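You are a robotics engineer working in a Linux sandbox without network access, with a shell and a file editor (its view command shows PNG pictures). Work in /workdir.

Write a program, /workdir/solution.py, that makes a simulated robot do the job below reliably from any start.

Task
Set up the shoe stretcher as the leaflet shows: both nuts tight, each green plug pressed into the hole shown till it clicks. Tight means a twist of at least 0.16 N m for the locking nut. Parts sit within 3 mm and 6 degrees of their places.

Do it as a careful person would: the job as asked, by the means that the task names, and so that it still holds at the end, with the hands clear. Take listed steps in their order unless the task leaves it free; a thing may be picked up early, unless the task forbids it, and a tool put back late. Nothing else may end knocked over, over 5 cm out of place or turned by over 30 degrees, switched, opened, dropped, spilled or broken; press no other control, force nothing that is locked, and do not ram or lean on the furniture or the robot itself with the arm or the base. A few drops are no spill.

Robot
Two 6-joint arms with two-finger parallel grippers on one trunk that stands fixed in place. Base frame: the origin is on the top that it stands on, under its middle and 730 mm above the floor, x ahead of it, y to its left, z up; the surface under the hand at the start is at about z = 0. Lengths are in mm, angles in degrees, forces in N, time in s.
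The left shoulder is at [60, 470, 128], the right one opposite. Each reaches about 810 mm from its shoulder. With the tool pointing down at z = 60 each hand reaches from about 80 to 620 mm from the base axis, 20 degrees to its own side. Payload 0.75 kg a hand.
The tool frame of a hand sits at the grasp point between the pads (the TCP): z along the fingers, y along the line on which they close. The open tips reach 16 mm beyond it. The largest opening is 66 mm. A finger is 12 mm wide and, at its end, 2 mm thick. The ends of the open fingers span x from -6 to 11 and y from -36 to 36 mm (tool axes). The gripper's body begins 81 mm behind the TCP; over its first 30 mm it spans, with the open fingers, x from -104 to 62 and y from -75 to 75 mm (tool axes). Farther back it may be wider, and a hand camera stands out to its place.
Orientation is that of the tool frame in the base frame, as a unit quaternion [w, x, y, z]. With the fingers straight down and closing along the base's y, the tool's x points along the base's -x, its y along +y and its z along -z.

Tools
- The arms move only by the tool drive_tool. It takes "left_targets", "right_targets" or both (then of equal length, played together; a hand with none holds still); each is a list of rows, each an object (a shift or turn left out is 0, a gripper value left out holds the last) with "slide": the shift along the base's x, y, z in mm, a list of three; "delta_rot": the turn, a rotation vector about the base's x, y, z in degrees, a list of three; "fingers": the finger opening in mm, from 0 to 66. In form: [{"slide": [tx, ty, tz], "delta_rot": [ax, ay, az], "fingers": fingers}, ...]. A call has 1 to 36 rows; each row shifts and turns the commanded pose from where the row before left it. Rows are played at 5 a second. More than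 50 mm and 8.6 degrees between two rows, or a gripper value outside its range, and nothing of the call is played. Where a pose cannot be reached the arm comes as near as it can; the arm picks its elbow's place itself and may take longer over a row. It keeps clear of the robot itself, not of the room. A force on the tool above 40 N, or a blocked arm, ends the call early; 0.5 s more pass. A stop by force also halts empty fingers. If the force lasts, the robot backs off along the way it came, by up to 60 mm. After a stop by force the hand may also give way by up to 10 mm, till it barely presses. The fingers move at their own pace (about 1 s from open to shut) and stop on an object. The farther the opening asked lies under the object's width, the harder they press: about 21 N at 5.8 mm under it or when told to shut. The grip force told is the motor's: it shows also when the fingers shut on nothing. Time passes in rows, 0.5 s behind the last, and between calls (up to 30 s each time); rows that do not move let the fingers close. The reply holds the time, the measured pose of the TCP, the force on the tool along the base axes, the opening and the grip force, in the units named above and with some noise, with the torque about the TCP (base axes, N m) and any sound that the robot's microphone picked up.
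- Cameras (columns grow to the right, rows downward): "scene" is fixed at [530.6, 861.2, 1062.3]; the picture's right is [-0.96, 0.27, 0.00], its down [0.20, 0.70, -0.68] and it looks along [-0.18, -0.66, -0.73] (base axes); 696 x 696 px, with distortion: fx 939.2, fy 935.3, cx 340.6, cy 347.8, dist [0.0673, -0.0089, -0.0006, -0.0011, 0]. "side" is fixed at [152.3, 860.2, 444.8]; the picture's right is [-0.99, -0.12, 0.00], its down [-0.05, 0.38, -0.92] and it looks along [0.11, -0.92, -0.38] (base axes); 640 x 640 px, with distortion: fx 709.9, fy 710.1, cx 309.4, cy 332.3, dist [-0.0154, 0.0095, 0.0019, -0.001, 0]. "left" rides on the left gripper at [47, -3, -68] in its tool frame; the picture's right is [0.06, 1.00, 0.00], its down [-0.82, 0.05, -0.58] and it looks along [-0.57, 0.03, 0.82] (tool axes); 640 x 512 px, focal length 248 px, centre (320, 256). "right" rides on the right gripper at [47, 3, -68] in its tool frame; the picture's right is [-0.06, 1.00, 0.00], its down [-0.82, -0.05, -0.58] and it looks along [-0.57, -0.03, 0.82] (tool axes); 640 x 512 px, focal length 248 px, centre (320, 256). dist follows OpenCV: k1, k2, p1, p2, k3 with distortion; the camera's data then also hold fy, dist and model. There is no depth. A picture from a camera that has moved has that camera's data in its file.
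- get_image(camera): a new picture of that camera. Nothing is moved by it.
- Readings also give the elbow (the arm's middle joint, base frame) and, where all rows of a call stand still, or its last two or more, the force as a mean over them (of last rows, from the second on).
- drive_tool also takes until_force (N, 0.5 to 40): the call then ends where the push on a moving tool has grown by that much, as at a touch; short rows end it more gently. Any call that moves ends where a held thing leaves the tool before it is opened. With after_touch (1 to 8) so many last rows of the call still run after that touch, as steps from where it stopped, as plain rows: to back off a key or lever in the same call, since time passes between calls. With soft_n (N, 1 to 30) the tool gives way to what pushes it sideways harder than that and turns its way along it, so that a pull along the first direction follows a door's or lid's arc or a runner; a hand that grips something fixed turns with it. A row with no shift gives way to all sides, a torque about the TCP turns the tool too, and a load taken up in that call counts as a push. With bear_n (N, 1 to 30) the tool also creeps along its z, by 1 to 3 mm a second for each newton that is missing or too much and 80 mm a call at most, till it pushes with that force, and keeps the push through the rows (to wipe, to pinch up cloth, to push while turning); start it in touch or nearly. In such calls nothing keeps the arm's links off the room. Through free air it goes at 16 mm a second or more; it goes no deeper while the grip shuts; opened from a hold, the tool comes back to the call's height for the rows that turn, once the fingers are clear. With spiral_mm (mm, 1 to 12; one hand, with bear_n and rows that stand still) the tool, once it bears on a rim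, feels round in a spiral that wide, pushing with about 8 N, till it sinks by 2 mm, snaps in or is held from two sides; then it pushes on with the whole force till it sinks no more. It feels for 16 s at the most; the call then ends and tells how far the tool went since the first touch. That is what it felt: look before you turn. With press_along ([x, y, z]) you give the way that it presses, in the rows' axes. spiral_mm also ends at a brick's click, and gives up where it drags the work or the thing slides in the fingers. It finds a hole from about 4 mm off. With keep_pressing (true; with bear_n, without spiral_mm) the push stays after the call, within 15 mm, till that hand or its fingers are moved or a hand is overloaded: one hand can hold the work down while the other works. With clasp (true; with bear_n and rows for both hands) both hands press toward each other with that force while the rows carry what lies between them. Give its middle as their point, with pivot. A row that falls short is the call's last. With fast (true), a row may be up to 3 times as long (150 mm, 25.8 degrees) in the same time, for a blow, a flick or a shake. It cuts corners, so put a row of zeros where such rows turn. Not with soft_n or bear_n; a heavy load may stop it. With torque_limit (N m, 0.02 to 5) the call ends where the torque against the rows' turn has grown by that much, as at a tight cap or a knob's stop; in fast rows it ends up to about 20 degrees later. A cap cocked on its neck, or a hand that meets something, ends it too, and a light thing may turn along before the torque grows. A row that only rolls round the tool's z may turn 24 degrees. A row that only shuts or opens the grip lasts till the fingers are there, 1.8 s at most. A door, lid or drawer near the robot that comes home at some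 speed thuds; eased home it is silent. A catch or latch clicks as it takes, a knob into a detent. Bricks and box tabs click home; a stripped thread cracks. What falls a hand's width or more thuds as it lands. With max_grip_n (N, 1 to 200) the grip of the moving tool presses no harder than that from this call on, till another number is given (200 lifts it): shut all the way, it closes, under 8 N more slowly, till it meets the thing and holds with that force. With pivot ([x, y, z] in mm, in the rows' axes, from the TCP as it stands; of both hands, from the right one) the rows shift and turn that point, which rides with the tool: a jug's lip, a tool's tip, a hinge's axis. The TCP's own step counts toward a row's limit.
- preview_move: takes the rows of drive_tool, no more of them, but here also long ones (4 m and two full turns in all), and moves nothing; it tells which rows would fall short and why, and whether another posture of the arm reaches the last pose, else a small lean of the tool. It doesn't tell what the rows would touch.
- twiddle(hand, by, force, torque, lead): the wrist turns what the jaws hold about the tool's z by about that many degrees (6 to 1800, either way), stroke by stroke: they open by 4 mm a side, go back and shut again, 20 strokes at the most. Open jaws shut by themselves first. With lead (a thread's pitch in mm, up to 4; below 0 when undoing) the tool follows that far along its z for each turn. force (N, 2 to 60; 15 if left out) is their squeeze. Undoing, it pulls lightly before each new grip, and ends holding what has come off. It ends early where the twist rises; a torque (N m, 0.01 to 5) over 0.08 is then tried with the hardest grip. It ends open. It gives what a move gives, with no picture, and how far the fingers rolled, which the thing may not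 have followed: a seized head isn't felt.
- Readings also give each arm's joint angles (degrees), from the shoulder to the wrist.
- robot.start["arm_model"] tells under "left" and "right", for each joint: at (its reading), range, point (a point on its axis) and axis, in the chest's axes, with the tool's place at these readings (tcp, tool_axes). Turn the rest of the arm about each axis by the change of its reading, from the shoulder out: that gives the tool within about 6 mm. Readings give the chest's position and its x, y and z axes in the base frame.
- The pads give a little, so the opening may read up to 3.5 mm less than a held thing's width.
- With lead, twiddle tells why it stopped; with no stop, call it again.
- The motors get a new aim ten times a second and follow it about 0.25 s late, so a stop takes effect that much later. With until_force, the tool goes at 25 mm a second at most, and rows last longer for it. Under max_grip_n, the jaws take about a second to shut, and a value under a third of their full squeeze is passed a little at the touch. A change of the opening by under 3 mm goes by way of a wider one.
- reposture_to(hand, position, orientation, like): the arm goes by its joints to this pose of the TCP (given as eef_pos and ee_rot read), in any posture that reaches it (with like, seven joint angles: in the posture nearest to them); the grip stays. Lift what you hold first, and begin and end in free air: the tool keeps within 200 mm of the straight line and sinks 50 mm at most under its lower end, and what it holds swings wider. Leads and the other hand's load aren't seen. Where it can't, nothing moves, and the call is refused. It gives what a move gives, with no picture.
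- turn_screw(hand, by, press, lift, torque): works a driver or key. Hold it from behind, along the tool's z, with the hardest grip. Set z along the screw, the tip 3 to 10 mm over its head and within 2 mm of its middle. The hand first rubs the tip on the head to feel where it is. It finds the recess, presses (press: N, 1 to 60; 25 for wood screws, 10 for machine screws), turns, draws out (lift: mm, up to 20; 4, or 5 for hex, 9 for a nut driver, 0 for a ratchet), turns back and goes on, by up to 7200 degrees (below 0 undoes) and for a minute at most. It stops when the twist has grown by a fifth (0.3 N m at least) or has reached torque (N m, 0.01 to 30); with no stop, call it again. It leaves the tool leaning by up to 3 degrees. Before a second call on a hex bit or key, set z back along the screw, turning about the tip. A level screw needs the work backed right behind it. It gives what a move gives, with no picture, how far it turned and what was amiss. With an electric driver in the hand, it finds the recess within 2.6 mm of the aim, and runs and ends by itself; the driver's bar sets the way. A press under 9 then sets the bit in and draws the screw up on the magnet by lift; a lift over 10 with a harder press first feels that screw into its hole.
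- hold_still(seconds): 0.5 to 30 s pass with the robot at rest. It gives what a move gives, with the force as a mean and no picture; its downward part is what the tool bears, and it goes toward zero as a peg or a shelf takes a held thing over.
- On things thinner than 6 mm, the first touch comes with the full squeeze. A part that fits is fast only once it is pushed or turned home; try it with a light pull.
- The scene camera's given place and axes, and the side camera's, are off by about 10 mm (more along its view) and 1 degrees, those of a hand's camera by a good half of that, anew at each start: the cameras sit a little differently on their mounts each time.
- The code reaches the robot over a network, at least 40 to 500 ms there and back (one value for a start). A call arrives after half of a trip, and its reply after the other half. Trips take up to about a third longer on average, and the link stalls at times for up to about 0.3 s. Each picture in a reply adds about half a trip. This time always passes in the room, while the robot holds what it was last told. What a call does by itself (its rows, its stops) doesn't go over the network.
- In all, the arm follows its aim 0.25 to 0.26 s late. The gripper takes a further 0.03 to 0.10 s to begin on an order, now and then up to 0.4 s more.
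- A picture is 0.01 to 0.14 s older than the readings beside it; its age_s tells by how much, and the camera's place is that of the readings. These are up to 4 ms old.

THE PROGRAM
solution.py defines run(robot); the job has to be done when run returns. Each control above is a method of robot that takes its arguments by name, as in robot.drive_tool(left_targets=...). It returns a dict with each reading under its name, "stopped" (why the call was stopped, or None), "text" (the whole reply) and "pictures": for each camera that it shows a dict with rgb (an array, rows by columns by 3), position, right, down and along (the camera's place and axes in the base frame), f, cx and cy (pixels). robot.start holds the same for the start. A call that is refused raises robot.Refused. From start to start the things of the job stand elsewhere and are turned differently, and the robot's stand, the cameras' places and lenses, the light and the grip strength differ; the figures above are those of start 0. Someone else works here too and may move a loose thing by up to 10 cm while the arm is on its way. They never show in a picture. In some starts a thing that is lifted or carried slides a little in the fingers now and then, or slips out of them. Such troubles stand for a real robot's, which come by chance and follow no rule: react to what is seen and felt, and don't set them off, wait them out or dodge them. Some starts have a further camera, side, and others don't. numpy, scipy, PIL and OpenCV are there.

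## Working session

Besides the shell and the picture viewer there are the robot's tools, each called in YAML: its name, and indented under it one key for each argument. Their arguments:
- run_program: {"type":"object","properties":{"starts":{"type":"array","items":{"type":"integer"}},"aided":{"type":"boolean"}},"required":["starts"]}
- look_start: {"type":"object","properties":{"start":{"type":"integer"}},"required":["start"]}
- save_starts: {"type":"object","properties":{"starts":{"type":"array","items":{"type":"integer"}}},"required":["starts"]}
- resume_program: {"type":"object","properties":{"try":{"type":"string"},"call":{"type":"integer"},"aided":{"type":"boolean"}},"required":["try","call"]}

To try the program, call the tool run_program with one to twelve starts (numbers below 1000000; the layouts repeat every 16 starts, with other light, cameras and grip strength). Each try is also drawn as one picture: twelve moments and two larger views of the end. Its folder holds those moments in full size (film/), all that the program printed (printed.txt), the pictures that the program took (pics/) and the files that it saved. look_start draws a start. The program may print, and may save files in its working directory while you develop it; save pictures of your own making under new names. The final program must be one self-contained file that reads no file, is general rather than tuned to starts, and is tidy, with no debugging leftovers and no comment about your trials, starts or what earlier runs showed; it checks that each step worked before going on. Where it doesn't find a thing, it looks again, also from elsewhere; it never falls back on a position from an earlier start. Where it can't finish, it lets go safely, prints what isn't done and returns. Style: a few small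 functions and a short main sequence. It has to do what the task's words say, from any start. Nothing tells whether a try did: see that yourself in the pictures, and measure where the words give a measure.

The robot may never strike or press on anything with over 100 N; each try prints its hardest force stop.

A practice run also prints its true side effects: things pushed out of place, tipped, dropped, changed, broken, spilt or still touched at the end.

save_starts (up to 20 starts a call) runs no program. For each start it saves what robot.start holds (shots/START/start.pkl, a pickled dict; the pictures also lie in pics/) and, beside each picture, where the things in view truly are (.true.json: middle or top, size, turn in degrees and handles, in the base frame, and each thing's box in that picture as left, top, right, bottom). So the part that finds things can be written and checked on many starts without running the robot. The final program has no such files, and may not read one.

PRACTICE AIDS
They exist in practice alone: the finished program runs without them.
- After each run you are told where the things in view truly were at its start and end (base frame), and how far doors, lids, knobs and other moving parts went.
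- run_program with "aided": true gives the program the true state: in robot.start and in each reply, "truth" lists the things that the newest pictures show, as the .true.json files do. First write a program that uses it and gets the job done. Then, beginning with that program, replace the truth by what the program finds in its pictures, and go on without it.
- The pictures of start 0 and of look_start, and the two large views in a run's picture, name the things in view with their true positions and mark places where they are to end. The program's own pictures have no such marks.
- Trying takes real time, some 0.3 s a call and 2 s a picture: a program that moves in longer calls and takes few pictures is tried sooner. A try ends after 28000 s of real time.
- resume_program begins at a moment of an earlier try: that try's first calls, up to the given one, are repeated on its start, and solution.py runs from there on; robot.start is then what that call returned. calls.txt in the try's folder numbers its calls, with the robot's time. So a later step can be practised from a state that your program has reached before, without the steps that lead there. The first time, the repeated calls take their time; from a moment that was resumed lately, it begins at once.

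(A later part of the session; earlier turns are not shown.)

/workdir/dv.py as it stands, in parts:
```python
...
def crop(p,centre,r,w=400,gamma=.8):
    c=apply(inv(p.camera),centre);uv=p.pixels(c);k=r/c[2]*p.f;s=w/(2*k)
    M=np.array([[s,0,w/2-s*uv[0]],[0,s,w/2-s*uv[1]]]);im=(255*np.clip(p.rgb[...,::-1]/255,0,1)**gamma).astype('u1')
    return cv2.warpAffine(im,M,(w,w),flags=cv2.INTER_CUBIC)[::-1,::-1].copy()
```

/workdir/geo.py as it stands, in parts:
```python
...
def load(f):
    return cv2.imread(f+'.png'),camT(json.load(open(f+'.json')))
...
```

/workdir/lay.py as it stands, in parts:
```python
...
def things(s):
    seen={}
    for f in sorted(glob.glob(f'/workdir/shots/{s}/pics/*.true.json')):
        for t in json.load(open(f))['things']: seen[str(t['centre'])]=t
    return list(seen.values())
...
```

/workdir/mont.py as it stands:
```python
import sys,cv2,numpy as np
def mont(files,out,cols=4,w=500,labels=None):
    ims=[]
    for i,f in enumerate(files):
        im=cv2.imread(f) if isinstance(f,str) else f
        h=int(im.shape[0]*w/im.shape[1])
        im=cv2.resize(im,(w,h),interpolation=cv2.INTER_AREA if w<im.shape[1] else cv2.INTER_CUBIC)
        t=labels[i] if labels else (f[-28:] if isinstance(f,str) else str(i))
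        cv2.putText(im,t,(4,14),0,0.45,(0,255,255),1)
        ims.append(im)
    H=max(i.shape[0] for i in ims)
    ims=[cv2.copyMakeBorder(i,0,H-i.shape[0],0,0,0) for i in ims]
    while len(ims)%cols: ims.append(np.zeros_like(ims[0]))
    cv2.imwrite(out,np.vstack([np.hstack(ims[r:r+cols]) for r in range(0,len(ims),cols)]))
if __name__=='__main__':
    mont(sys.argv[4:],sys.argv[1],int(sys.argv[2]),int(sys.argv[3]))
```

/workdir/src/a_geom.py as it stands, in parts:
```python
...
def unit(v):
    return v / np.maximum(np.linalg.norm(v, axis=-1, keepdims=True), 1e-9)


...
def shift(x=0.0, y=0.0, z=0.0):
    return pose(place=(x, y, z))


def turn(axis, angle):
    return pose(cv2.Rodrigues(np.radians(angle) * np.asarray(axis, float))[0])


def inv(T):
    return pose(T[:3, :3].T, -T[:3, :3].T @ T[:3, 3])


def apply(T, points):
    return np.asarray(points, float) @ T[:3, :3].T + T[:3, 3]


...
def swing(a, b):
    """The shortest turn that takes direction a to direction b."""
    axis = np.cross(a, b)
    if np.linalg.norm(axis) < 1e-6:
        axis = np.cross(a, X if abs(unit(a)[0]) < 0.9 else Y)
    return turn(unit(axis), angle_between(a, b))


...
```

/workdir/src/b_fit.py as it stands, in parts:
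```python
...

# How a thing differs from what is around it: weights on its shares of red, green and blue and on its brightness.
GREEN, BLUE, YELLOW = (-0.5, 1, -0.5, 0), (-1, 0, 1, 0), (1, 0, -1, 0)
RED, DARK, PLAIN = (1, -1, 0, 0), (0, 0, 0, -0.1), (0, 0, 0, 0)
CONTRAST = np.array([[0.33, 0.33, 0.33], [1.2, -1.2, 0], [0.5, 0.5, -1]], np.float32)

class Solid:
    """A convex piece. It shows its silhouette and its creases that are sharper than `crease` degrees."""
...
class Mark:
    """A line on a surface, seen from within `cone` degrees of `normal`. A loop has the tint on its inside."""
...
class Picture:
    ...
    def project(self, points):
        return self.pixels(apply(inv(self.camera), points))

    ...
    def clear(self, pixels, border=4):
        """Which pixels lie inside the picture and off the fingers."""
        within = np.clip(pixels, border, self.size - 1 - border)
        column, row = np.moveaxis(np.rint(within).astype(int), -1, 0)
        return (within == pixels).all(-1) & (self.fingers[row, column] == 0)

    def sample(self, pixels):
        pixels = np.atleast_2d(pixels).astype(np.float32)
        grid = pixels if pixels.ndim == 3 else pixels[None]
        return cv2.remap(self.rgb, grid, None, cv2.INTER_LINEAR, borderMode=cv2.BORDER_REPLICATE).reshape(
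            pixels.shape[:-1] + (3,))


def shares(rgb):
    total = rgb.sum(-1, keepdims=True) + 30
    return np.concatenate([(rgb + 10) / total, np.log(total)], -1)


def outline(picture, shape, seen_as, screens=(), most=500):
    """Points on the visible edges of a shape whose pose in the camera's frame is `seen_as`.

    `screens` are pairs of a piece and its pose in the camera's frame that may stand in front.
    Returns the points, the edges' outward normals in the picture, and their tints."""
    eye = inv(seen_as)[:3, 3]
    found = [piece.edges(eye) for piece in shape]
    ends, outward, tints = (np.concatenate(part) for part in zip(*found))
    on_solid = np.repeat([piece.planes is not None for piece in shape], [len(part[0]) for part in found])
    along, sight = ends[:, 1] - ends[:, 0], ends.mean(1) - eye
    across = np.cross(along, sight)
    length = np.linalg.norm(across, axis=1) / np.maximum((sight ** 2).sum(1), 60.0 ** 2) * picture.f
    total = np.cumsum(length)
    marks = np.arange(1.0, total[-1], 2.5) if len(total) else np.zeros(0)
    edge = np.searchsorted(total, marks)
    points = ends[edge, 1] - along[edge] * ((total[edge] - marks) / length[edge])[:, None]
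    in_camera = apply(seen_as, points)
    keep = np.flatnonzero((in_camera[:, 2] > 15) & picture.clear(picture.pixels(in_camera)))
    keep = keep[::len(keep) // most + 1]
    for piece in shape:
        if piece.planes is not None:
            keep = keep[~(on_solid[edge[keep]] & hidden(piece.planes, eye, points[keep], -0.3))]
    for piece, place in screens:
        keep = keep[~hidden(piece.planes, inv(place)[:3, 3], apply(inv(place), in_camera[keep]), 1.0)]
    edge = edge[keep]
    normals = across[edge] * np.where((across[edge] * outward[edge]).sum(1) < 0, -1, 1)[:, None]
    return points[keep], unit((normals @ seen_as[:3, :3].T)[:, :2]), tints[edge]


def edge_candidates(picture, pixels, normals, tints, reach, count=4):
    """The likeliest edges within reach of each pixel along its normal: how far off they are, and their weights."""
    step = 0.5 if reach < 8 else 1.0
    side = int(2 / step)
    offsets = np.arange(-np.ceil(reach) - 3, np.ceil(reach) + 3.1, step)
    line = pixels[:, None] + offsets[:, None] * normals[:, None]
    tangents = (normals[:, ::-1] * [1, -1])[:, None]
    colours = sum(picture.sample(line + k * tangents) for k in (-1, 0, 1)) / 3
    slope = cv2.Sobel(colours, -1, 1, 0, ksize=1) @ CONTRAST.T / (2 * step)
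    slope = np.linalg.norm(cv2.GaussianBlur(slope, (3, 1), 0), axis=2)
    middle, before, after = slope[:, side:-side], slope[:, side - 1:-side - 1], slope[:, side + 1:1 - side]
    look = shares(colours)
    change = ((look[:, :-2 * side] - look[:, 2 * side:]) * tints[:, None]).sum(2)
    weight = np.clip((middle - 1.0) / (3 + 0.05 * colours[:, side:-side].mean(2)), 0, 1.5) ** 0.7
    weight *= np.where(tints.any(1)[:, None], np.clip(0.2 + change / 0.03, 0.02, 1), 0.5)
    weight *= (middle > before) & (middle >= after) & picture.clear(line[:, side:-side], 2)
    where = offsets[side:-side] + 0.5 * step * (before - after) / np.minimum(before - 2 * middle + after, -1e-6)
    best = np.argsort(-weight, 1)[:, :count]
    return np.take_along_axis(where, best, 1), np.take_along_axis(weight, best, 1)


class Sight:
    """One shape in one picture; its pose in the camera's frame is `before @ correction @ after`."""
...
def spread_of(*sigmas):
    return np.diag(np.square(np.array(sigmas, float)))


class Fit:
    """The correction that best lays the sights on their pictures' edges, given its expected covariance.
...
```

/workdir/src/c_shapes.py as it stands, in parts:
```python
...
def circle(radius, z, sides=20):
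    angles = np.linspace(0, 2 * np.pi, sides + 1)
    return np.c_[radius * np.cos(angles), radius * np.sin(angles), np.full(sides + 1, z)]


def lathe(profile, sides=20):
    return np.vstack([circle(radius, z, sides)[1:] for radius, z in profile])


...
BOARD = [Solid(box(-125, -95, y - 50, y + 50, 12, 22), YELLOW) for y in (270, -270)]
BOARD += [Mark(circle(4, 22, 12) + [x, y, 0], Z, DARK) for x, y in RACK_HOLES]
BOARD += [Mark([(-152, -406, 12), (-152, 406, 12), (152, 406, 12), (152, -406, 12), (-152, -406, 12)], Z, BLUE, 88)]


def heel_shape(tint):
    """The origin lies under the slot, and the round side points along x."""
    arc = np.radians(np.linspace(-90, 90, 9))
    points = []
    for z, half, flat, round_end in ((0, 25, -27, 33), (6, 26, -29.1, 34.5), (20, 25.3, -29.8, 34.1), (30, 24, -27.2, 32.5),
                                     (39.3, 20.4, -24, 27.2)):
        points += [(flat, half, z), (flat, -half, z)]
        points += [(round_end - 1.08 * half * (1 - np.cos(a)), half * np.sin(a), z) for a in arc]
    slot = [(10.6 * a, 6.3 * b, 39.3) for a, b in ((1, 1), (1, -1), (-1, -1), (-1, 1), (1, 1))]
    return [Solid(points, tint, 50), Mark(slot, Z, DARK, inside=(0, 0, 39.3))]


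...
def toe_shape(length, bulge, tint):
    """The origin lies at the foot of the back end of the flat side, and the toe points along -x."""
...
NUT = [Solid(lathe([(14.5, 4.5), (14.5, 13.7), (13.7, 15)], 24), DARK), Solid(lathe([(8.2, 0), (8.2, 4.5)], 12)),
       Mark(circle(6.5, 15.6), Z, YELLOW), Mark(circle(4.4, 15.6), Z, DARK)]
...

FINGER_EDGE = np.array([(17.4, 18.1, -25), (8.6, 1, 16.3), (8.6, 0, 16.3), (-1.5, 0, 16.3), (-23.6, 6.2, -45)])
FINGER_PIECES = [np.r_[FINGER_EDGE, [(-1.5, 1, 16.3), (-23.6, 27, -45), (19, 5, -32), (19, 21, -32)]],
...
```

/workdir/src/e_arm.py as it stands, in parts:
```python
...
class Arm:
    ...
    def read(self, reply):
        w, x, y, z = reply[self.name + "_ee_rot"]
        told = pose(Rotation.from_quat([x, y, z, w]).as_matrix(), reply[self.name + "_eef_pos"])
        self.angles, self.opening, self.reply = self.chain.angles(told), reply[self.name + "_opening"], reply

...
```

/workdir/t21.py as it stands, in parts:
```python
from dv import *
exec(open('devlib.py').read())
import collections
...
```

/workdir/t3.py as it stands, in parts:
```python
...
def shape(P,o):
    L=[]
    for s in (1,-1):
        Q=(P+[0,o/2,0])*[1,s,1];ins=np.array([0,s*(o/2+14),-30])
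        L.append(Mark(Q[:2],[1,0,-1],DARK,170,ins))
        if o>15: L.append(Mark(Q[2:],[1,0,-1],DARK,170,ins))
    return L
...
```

View /workdir/tmp/m.png

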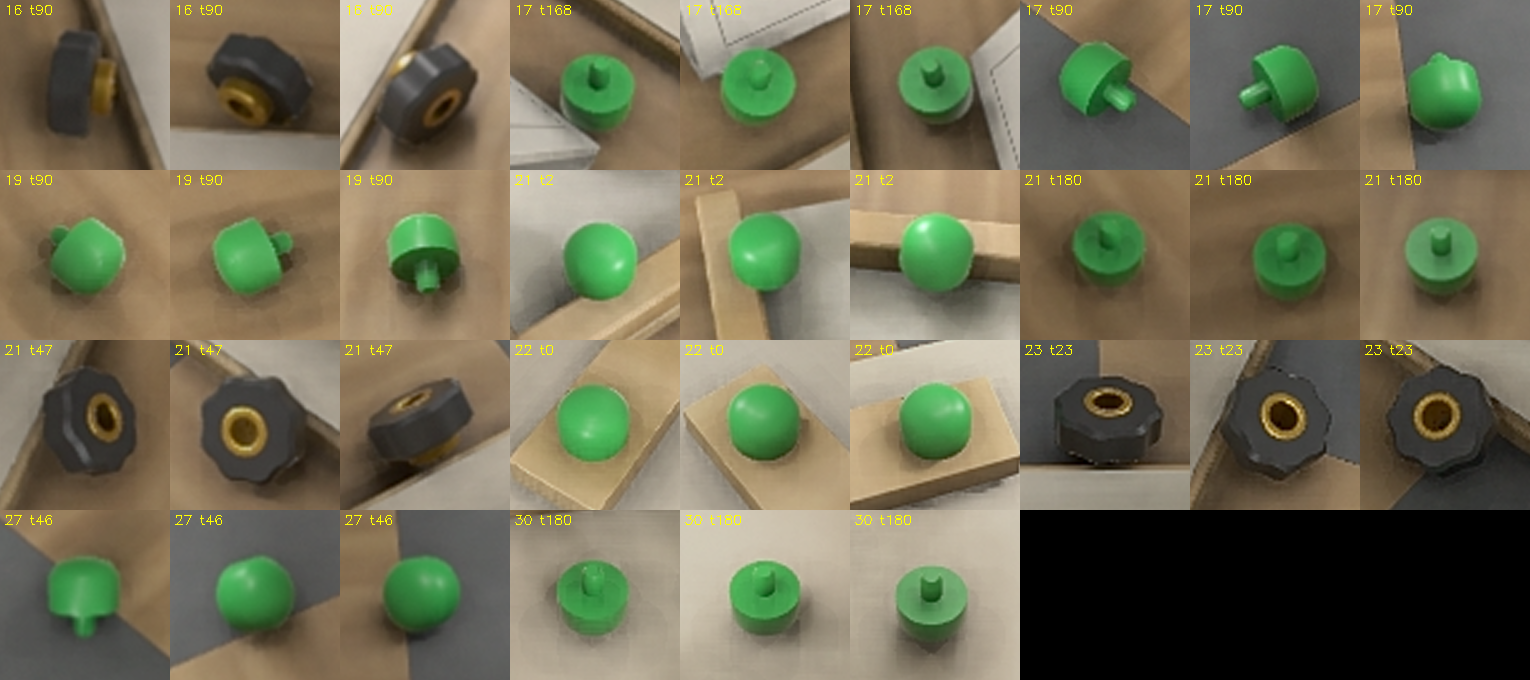

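```bash
cd /workdir && python3 - <<'E'
s=open('src/b_fit.py').read()
old=s[s.index('# How a thing differs'):s.index('CONTRAST =')]
s=s.replace(old,'''# How a thing differs from what is around it, as weights on the five `traits` of a colour.
GREEN, BLUE, YELLOW, RED = (-0.5, 1, -0.5, 0, 0), (-1, 0, 1, 0, 0), (1, 0, -1, 0, 0), (1, -1, 0, 0, 0)
DARK, PALE, PLAIN = (0, 0, 0, -0.1, 0), (0, 0, 0, 0, 0.12), (0, 0, 0, 0, 0)
''')
old=s[s.index('def shares(rgb)'):s.index('def outline(')]
s=s.replace(old,'''def traits(rgb):
    """A colour's shares of red, green and blue, its brightness, and how much it looks like the pale wood."""
    total = rgb.sum(-1, keepdims=True) + 30
    hue = (np.diff(np.log(rgb + 5), axis=-1) + [0.165, 0.35]) / [0.05, 0.16]
    pale = np.exp(-(hue ** 2).sum(-1, keepdims=True))
    return np.concatenate([(rgb + 10) / total, np.log(total / 330), pale], -1)


''').replace('shares(colours)','traits(colours)')
open('src/b_fit.py','w').write(s)
s=open('src/e_arm.py').read().replace('shares(','traits(');open('src/e_arm.py','w').write(s)
s=open('src/c_shapes.py').read()
old=s[s.index('NUT = ['):s.index('FINGER_EDGE =')]
s=s.replace(old,'''NUT = [Solid(lathe([(14.2, 4.5), (14.2, 13.7), (13.4, 15)], 24), DARK), Solid(lathe([(8.2, 0), (8.2, 4.5)], 12), YELLOW),
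       Mark(circle(6.5, 15.6), Z, YELLOW), Mark(circle(4.4, 15.6), Z, DARK),
       Mark(circle(8.2, 0), -Z, YELLOW), Mark(circle(4.4, 0), -Z, DARK)]
PLUG = [Solid(lathe([(9.9, 6.8), (9.9, 15.4), (9.1, 17.3), (7, 20.2), (3, 21.8)]), GREEN, 70),
        Solid(lathe([(2.9, 0), (2.9, 7)], 10), GREEN)]

''')
s=s.replace('''BOARD += [Mark([(-152''','''FURNITURE = np.array([(-155, 155, -420, 420, 12), (-155, 155, 406, 420, 24), (-155, 155, -420, -406, 24),
                      (-125, -95, 220, 320, 22), (-125, -95, -320, -220, 22), (-140, 140, -135, 135, 28),
                      *[(x0, x1, y - half, y + half, top) for y in (72, -72) for x0, x1, half, top in
                        ((-99, 133, 40, 40), (-70, -20, 28, 48), (-20, 50, 4, 48), (85, 105, 6, 94))]], float)
BOARD += [Mark([(-152''')
s=s.replace('''def heel_shape''','''def floor_at(x, y):
    """The height of the table, the board or the bed."""
    x0, x1, y0, y1, top = FURNITURE.T
    return top[(x0 < x) & (x < x1) & (y0 < y) & (y < y1)].max(initial=0)


def heel_shape''')
open('src/c_shapes.py','w').write(s)
s=open('devlib.py').read().replace("YELLOW","PALE");open('devlib.py','w').write(s)
E
cat > src/f_find.py <<'E'


# ---------------------------------------------------------------- finding the parts

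class Kind:
    """A kind of part. `ups` are its directions that may point up while it rests, the usual one first."""

    def __init__(self, name, shape, least, ups, count=1):
        self.name, self.shape, self.least, self.ups, self.count = name, shape, least, unit(np.array(ups, float)), count
        self.body, self.tint, self.round = shape[0], shape[0].tint, count > 1
        self.points = np.vstack([piece.points for piece in shape])
        self.middle = (self.body.points.min(0) + self.body.points.max(0)) / 2
        self.size = np.ptp(self.body.points, axis=0).max()

    def resting(self, up, yaw, place):
        """The pose in which it lies on whatever is at that place."""
        T = turn(Z, yaw) @ swing(up, Z) @ shift(*-self.middle)
        return shift(place[0], place[1], floor_at(*place[:2]) - apply(T, self.points)[:, 2].min()) @ T


class Thing:
    """A part, fitted to the pictures from a guess of its pose that may be off by so many mm and degrees."""

    def __init__(self, kind, guess, pictures, spread, reaches, screens=()):
        about = shift(*apply(guess, kind.middle))
        sights = [Sight(picture, kind.shape, inv(picture.camera) @ about, inv(about) @ guess,
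                        [(piece, inv(picture.camera) @ place) for piece, place in screens], 250) for picture in pictures]
        fit = Fit(sights, spread_of(*spread), reaches)
        self.kind, self.pose, self.count = kind, about @ fit.correction @ inv(about) @ guess, fit.count
        self.middle = apply(self.pose, kind.middle)
        inner = apply(self.pose, kind.middle + 0.7 * (kind.body.points - kind.middle))
        pixels = [picture.project(inner) for picture in pictures]
        colours = np.vstack([picture.sample(uv)[picture.clear(uv)] for picture, uv in zip(pictures, pixels)])
        coloured = len(colours) > 0 and np.percentile(traits(colours) @ kind.tint, 60) > kind.least
        self.support = fit.support if coloured and fit.count > 15 else 0.0

    def covers(self, point, margin):
        """Whether a point lies over or under the part."""
        corners = apply(self.pose, self.kind.points)[:, :2].astype(np.float32)
        return cv2.pointPolygonTest(cv2.convexHull(corners), tuple(map(float, point[:2])), True) > -margin


def tilted(*angles):
    return [turn(Y, angle)[:3, 2] for angle in angles]


def block_kinds(wood, tint, least, bulge):
    sides = [Z, Y, -Y, X, -X, -Z]
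    return [Kind(f"{wood} heel block", heel_shape(tint), least, sides),
            Kind(f"long {wood} toe block", toe_shape(140, -bulge, tint), least, sides),
            Kind(f"short {wood} toe block", toe_shape(120, bulge, tint), least, sides)]


PALE_BLOCKS, DARK_BLOCKS = block_kinds("pale", PALE, 0.05, 1), block_kinds("dark", RED, 0.14, -1)
NUTS = Kind("locking nut", NUT, 0.0, tilted(0, 90, 180, 45, 135), 2)
PLUGS = Kind("plug", PLUG, 0.12, tilted(0, 90, 180, 45, 135), 4)
FAMILIES = [DARK_BLOCKS, PALE_BLOCKS, [NUTS], [PLUGS]]


def patches(kind, pictures):
    """Places on the table where the kind's colour stands out, the clearest first."""
    cells = np.stack(np.meshgrid(np.arange(-290, 260, 3.0), np.arange(-620, 620, 3.0), [0.0]), -1)[:, :, 0]
    cells[..., 2] = 14 if kind.round else 32
    contrast = np.zeros(cells.shape[:2])
    for picture in pictures:
        pixels = picture.project(cells)
        seen = (picture.clear(pixels) & (unit(cells - picture.camera[:3, 3])[..., 2] < -0.55)).astype(float)
        level = traits(picture.sample(pixels)) @ kind.tint * seen
        near, wide = (cv2.GaussianBlur(level, (0, 0), k) / (cv2.GaussianBlur(seen, (0, 0), k) + 1e-6)
                      for k in np.array([1, 2.5]) * (2 if kind.round else 4))
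        contrast = np.maximum(contrast, (near - wide) * seen)
    peaks = (contrast > 0.012) & (contrast == cv2.dilate(contrast, np.ones((9, 9))))
    return cells[peaks][np.argsort(-contrast[peaks])]


def guesses(kind, ups, picture, place):
    """For each way to lie, the pose near the place whose outline best fits the colours; the best first."""
    steps = np.linspace(-0.4, 0.4, 17) * kind.size
    offsets = np.array(list(itertools.product(steps, steps, [0])))
    width = 0.05 * kind.size * picture.f / np.linalg.norm(place - picture.camera[:3, 3]) + 1
    found = []
    for up in ups:
        for yaw in range(0, 360, 12 if not kind.round else 360 if abs(up[2]) > 0.99 else 45):
            T = kind.resting(up, yaw, place)
            points, normals, tints = outline(picture, kind.shape, inv(picture.camera) @ T, most=60)
            if len(points) > 10:
                pixels = picture.project(apply(T, points) + offsets[:, None])
                change = traits(picture.sample(pixels - width * normals)) - traits(picture.sample(pixels + width * normals))
                score = (np.clip((change * tints).sum(2) / 0.04, -0.5, 1) * picture.clear(pixels)).mean(1)
                found.append((score.max(), shift(*offsets[score.argmax()]) @ T))
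    return [T for _, T in sorted(found, key=lambda guess: -guess[0])]


def views_of(place, radius, pictures):
    """The pictures that show most of a place, the best first."""
    def worth(picture):
        shown = picture.clear(picture.project(np.vstack([circle(k * radius, 0) for k in (0.4, 1)]) + place)).mean()
        return shown ** 2 * np.clip(unit(picture.camera[:3, 3] - place)[2], 0, 1) * 300 / np.linalg.norm(picture.camera[:3, 3] - place)

    return [picture for picture in sorted(pictures, key=worth, reverse=True) if worth(picture) > 0.15]


def search(kinds, pictures, things, toppled=False):
    """Add to the things those of the kinds that are still missing and show in the pictures."""
    for place in patches(kinds[0], pictures)[:25]:
        missing = [kind for kind in kinds if sum(thing.kind is kind for thing in things) < kind.count]
        if not missing:
            break
        views = views_of(place, 0.6 * max(kind.size for kind in missing), pictures)[:2]
        if not views or any(thing.covers(place, 10) for thing in things if thing.kind in kinds):
            continue
        fits = [Thing(kind, guess, views, (8, 8, 6, 8, 8, 8), (4, 2.5) if kind.round else (10, 6, 4, 2.5))
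                for kind in missing for guess in guesses(kind, kind.ups[:9 if toppled or kind.round else 1], views[0], place)[:3]]
        best = max(fits, key=lambda fit: fit.support, default=None)
        TRIED.append((place, fits))
        if best and best.support > 0.7 and not any(thing.covers(best.middle, 0) for thing in things):
            things.append(best)
TRIED=[]
E
cat > t23.py <<'E'
from dv import *
exec(open('devlib.py').read())
for s in map(int,sys.argv[1:] or (16,17,19,21,22,23,27,28,30,31)):
    last=pickle.load(open(f'runs/015_start{s}/log.pkl','rb'))[-1];bed=last['bed'];V=[v for v in views(15,s) if v['tag']=='survey']
    P=[v['pic'] for v in V];things=[];t0=time.process_time();TRIED.clear();n=[]
    for fam in FAMILIES: search(fam,P,things);n.append(len(TRIED))
    out=[];used=set();sup=[]
    for t in last['truth']:
        nme=t['name']
        if not any(k in nme for k in('block','nut','plug')): continue
        c=apply(inv(bed),t['centre']);m=[(np.linalg.norm(th.middle-c),i) for i,th in enumerate(things) if th.kind.name in nme]
        if m and min(m)[0]<12: d,i=min(m);used.add(i);sup.append('%d'%(things[i].support*100));
        else: out.append('MISS %s %s best %.2f'%(nme,c.round(),max([f.support for p,F in TRIED for f in F if np.linalg.norm(f.middle-c)<15 and f.kind.name in nme],default=-1)))
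    out+=['FALSE %s %s %.2f'%(th.kind.name,th.middle.round(),th.support) for i,th in enumerate(things) if i not in used]
    C=np.array([apply(inv(bed),t['centre']) for t in last['truth'] if any(k in t['name'] for k in('block','nut','plug'))]);N=[t['name'] for t in last['truth'] if any(k in t['name'] for k in('block','nut','plug'))]
    wrong=max([(f.support,f.kind.name) for p,F in TRIED for f in F if not any(np.linalg.norm(c-f.middle)<25 and f.kind.name in k for c,k in zip(C,N))])
    print(s,'%.1fs'%(time.process_time()-t0),n,' '.join(sup),'| wrong %.2f %s'%wrong,*out)
E
python3 t23.py
```

```text
16 17.4s [5, 14, 39, 43] 101 102 95 99 95 88 89 103 77 103 80 | wrong 0.66 short pale toe block MISS locking nut [-170.  197.    8.] best 0.57
17 17.6s [5, 14, 39, 43] 101 98 90 104 102 92 99 99 101 104 83 91 | wrong 0.76 short pale toe block
19 10.7s [5, 10, 25, 29] 102 95 90 93 99 90 101 94 92 103 99 | wrong 0.75 locking nut MISS locking nut [-40. 355.  20.] best -1.00 FALSE locking nut [186. -78.  14.] 0.75
21 9.7s [4, 11, 15, 19] 100 95 90 104 101 88 103 101 101 98 104 93 | wrong 0.75 short dark toe block
22 16.1s [4, 9, 34, 38] 100 101 92 104 101 94 104 104 103 103 101 | wrong 0.78 short dark toe block MISS locking nut [-187.  196.    8.] best 0.54
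23 25.5s [4, 17, 42, 46] 94 94 103 102 91 104 104 93 104 104 | wrong 0.71 short dark toe block MISS long pale toe block [ 30. 188.  38.] best 0.71 MISS locking nut [-201. -290.    8.] best -1.00 FALSE long pale toe block [ 40. 182.  31.] 0.71
27 9.6s [4, 10, 28, 32] 101 94 92 103 100 90 103 104 102 100 98 | wrong 0.72 short pale toe block MISS locking nut [-195.  102.    8.] best 0.55 FALSE locking nut [205. -79.  16.] 0.70
28 10.6s [5, 12, 24, 28] 102 96 89 103 96 89 102 104 85 104 103 | wrong 0.76 short dark toe block MISS locking nut [  -9. -388.   20.] best -1.00 FALSE locking nut [ 193. -158.   18.] 0.72
30 27.5s [4, 27, 45, 49] 93 87 104 101 93 96 104 98 104 101 | wrong 0.76 short dark toe block MISS long pale toe block [-214.   51.   26.] best 0.00 MISS locking nut [-196.  162.    8.] best 0.53 FALSE locking nut [ 201. -119.   16.] 0.70
31 18.9s [4, 12, 28, 32] 102 101 95 104 98 90 104 98 102 104 103 | wrong 0.77 short dark toe block MISS locking nut [ 104. -441.    8.] best -1.00 FALSE locking nut [199. -95.  16.] 0.73
```

```bash
cd /workdir && cat > t24.py <<'E'
from dv import *
exec(open('devlib.py').read())
ims=[];lab=[]
for s,c,r in ((16,(-170,197,8),30),(22,(-187,196,8),30),(27,(-195,102,8),30),(23,(-201,-290,8),30),(28,(-9,-388,20),30),(19,(186,-78,14),30),(28,(193,-158,18),30),(23,(30,188,38),100),(30,(-214,51,26),100)):
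    P=[v['pic'] for v in views(15,s) if v['tag']=='survey'];c=np.array(c,float)
    W=views_of(c,r*.6,P)
    for k in range(2):
        im=crop(W[k],c,r,170) if k<len(W) else np.zeros((170,170,3),'u1');ims.append((k,im))
    p=W[0];col=p.sample(p.project(circle(5.5,7.6,12)+c));print(s,'ring uv',-np.diff(np.log(col+5)).mean(0),col.mean(0).round(),'knob',p.sample(p.project(circle(10.5,7,12)+c)).mean(0).round(),'around',p.sample(p.project(circle(22,-8,12)+c)).mean(0).round())
mont([im for k,im in ims if k==0]+[im for k,im in ims if k==1],'tmp/m.png',9,170)
E
python3 t24.py
```

```text
16 ring uv [0.05 0.31] [197. 188. 137.] knob [90. 88. 86.] around [105. 101.  94.]
22 ring uv [0.05 0.39] [204. 195. 131.] knob [89. 87. 86.] around [80. 80. 79.]
27 ring uv [0.02 0.14] [213. 209. 180.] knob [110. 106. 104.] around [87. 87. 86.]
23 ring uv [0.07 0.47] [232. 217. 134.] knob [88. 86. 85.] around [139. 111.  83.]
28 ring uv [0.16 0.56] [216. 184. 103.] knob [76. 74. 72.] around [150. 136. 116.]
19 ring uv [0.01 0.07] [91. 84. 72.] knob [69. 77. 64.] around [127. 115.  93.]
28 ring uv [0.17 0.05] [65. 51. 48.] knob [57. 53. 53.] around [102.  86.  76.]
23 ring uv [0.18 0.33] [104.  85.  59.] knob [160. 134.  93.] around [175. 151. 113.]
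30 ring uv [0.05 0.25] [213. 202. 157.] knob [209. 194. 148.] around [176. 159. 122.]
```

View /workdir/tmp/m.png

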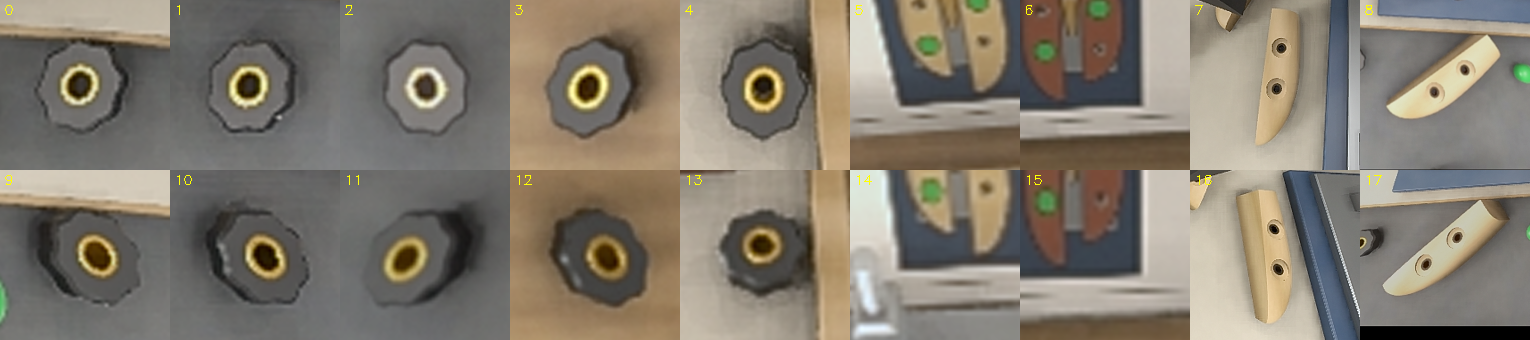

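```bash
cd /workdir && head -9 runs/015_start23/log.txt | cut -c1-110; python3 - <<'E'
s=open('src/b_fit.py').read()
old=s[s.index('    hue = (np.diff'):s.index('    return np.concatenate([(rgb + 10)')]
s=s.replace(old,'''    red, yellow = np.moveaxis(-np.diff(np.log(rgb + 5), axis=-1), -1, 0)[..., None]
    pale = np.clip((yellow - 0.14) / 0.1, 0, 1) * np.clip((0.24 - red) / 0.06, 0, 1) * (red > -0.1)
''')
open('src/b_fit.py','w').write(s)
s=open('src/c_shapes.py').read().replace("(13.4, 15)], 24), DARK)","(13.4, 15)], 24))");open('src/c_shapes.py','w').write(s)
s=open('src/f_find.py').read()
s=s.replace('''    """A kind of part. `ups` are its directions that may point up while it rests, the usual one first."""

    def __init__(self, name, shape, least, ups, count=1):
        self.name, self.shape, self.least, self.ups, self.count = name, shape, least, unit(np.array(ups, float)), count
        self.body, self.tint, self.round = shape[0], shape[0].tint, count > 1
''','''    """A kind of part. Its body shows at least so much of the first of its tints.
    `ups` are its directions that may point up while it rests, the usual one first."""

    def __init__(self, name, shape, tints, least, ups, count=1):
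        self.name, self.shape, self.tints, self.least, self.count = name, shape, tints, least, count
        self.body, self.ups, self.round = shape[0], unit(np.array(ups, float)), count > 1
''').replace("traits(colours) @ kind.tint,","traits(colours) @ kind.tints[0],").replace("tint), least","tint), [tint], least").replace("NUT, 0.0,","NUT, [DARK, YELLOW], -0.015,").replace("PLUG, 0.12","PLUG, [GREEN], 0.12")
s=s.replace("    for picture in pictures:\n        pixels = picture.project(cells)","    for picture, tint in itertools.product(pictures, kind.tints):\n        pixels = picture.project(cells)").replace("@ kind.tint * seen","@ tint * seen").replace("[:25]:","[:60]:")
s=s.replace("for thing in things if thing.kind in kinds):","for thing in things if thing.kind in kinds or kinds[0] is NUTS):")
s=s.replace("FAMILIES = [DARK_BLOCKS, PALE_BLOCKS, [NUTS], [PLUGS]]","FAMILIES = [DARK_BLOCKS, PALE_BLOCKS, [PLUGS], [NUTS]]")
open('src/f_find.py','w').write(s)
E
python3 t23.py
```

```text
left mount 1.05 bed True [30. 25.  0.  0.  0.  0.] [0.95 0.98 1.01] cpu 0.9
left bed sup 0.87 n 393 [ 0.2 -1.  -1.8  0.1 -0.3 -0.2] t 17.1
left bed sup 0.87 n 447 [-0.1 -0.2  0.1  0.2 -0.   0. ] t 22.8
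left survey sup 0.93 n 330 [ 0.2 -0.2 -0.6  0.1  0.1  0. ] t 26.8
left survey sup 0.21 n 361 [-0.1  0.1  0.5 -0.  -0.1  0. ] t 30.3
left survey sup 0.93 n 326 [ 0.1 -0.5 -1.5  0.  -0.2  0.1] t 33.6
left survey sup 0.97 n 311 [-0.3  0.4  0.2 -0.  -0.  -0.2] t 36.6
left close sup 0.96 n 388 [ 1.4 -0.5 -1.5  0.5  0.3 -0.1] t 48.0
left close sup 0.88 n 373 [-0.4 -0.2  0.3 -0.2 -0.   0.1] t 53.3
16 17.3s [5, 17, 21, 58] 101 101 95 99 95 88 89 103 77 103 | wrong 0.74 short pale toe block MISS locking nut [-170.  197.    8.] best 0.61 MISS locking nut [ 166. -359.   14.] best 0.55
17 19.5s [5, 14, 18, 61] 100 95 90 104 102 92 99 99 104 83 | wrong 0.76 short pale toe block MISS locking nut [-91. 186.  20.] best 0.68 MISS locking nut [ -71. -390.   20.] best 0.66
19 22.8s [5, 10, 14, 57] 102 98 88 93 99 90 101 94 92 103 | wrong 0.80 locking nut MISS locking nut [-40. 355.  20.] best 0.65 MISS locking nut [ -54. -328.   20.] best 0.67 FALSE locking nut [165. -14.  15.] 0.80
21 23.9s [4, 11, 15, 57] 100 92 90 104 101 88 103 101 98 104 74 | wrong 0.75 short dark toe block MISS locking nut [-124.  191.   20.] best 0.66
22 22.1s [4, 13, 17, 60] 102 100 91 104 101 94 104 104 103 103 71 | wrong 0.79 short pale toe block MISS locking nut [-187.  196.    8.] best 0.60
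23 45.6s [4, 60, 64, 106] 94 103 102 91 104 104 104 104 | wrong 0.71 short dark toe block MISS long pale toe block [ 30. 188.  38.] best 0.71 MISS pale heel block [ 62. 355.  32.] best 0.68 MISS locking nut [-167.  242.   10.] best 0.54 MISS locking nut [-201. -290.    8.] best -1.00 FALSE long pale toe block [ 40. 182.  31.] 0.71
27 23.2s [4, 13, 17, 58] 100 94 91 103 100 90 103 104 102 100 | wrong 0.73 short pale toe block MISS locking nut [-195.  102.    8.] best 0.60 MISS locking nut [ -17. -321.   20.] best 0.69
28 24.1s [5, 13, 17, 60] 102 96 89 103 96 89 102 104 104 103 | wrong 0.76 short dark toe block MISS locking nut [-173.  184.   14.] best 0.50 MISS locking nut [  -9. -388.   20.] best 0.68
30 15.4s [4, 9, 13, 52] 94 96 86 104 101 93 96 104 98 104 | wrong 0.76 short dark toe block MISS locking nut [-196.  162.    8.] best 0.69 MISS locking nut [ -90. -198.   20.] best 0.67
31 28.2s [4, 13, 17, 57] 102 98 94 104 98 90 104 98 104 103 70 | wrong 0.77 short dark toe block MISS locking nut [-105.  170.   20.] best 0.66
```

```bash
cd /workdir && ls && wc -l src/*.py devlib.py
```

```text
ba.py
devlib.py
dv.py
exp.py
geo.py
lay.py
mk.sh
mock.py
mock0.py
mont.py
pics
plot.py
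runs
shots
solution.py
src
start0
t1.py
t10.py
t11.py
t12.py
t13.py
t14.py
t15.py
t16.py
t17.py
t18.py
t19.py
t2.py
t20.py
t21.py
t22.py
t23.py
t24.py
t3.py
t4.py
t5.py
t6.py
t7.py
t8.py
t9.py
tmp
   74 src/a_geom.py
  209 src/b_fit.py
  101 src/c_shapes.py
   46 src/d_kin.py
  188 src/e_arm.py
  119 src/f_find.py
   82 devlib.py
  819 total
```

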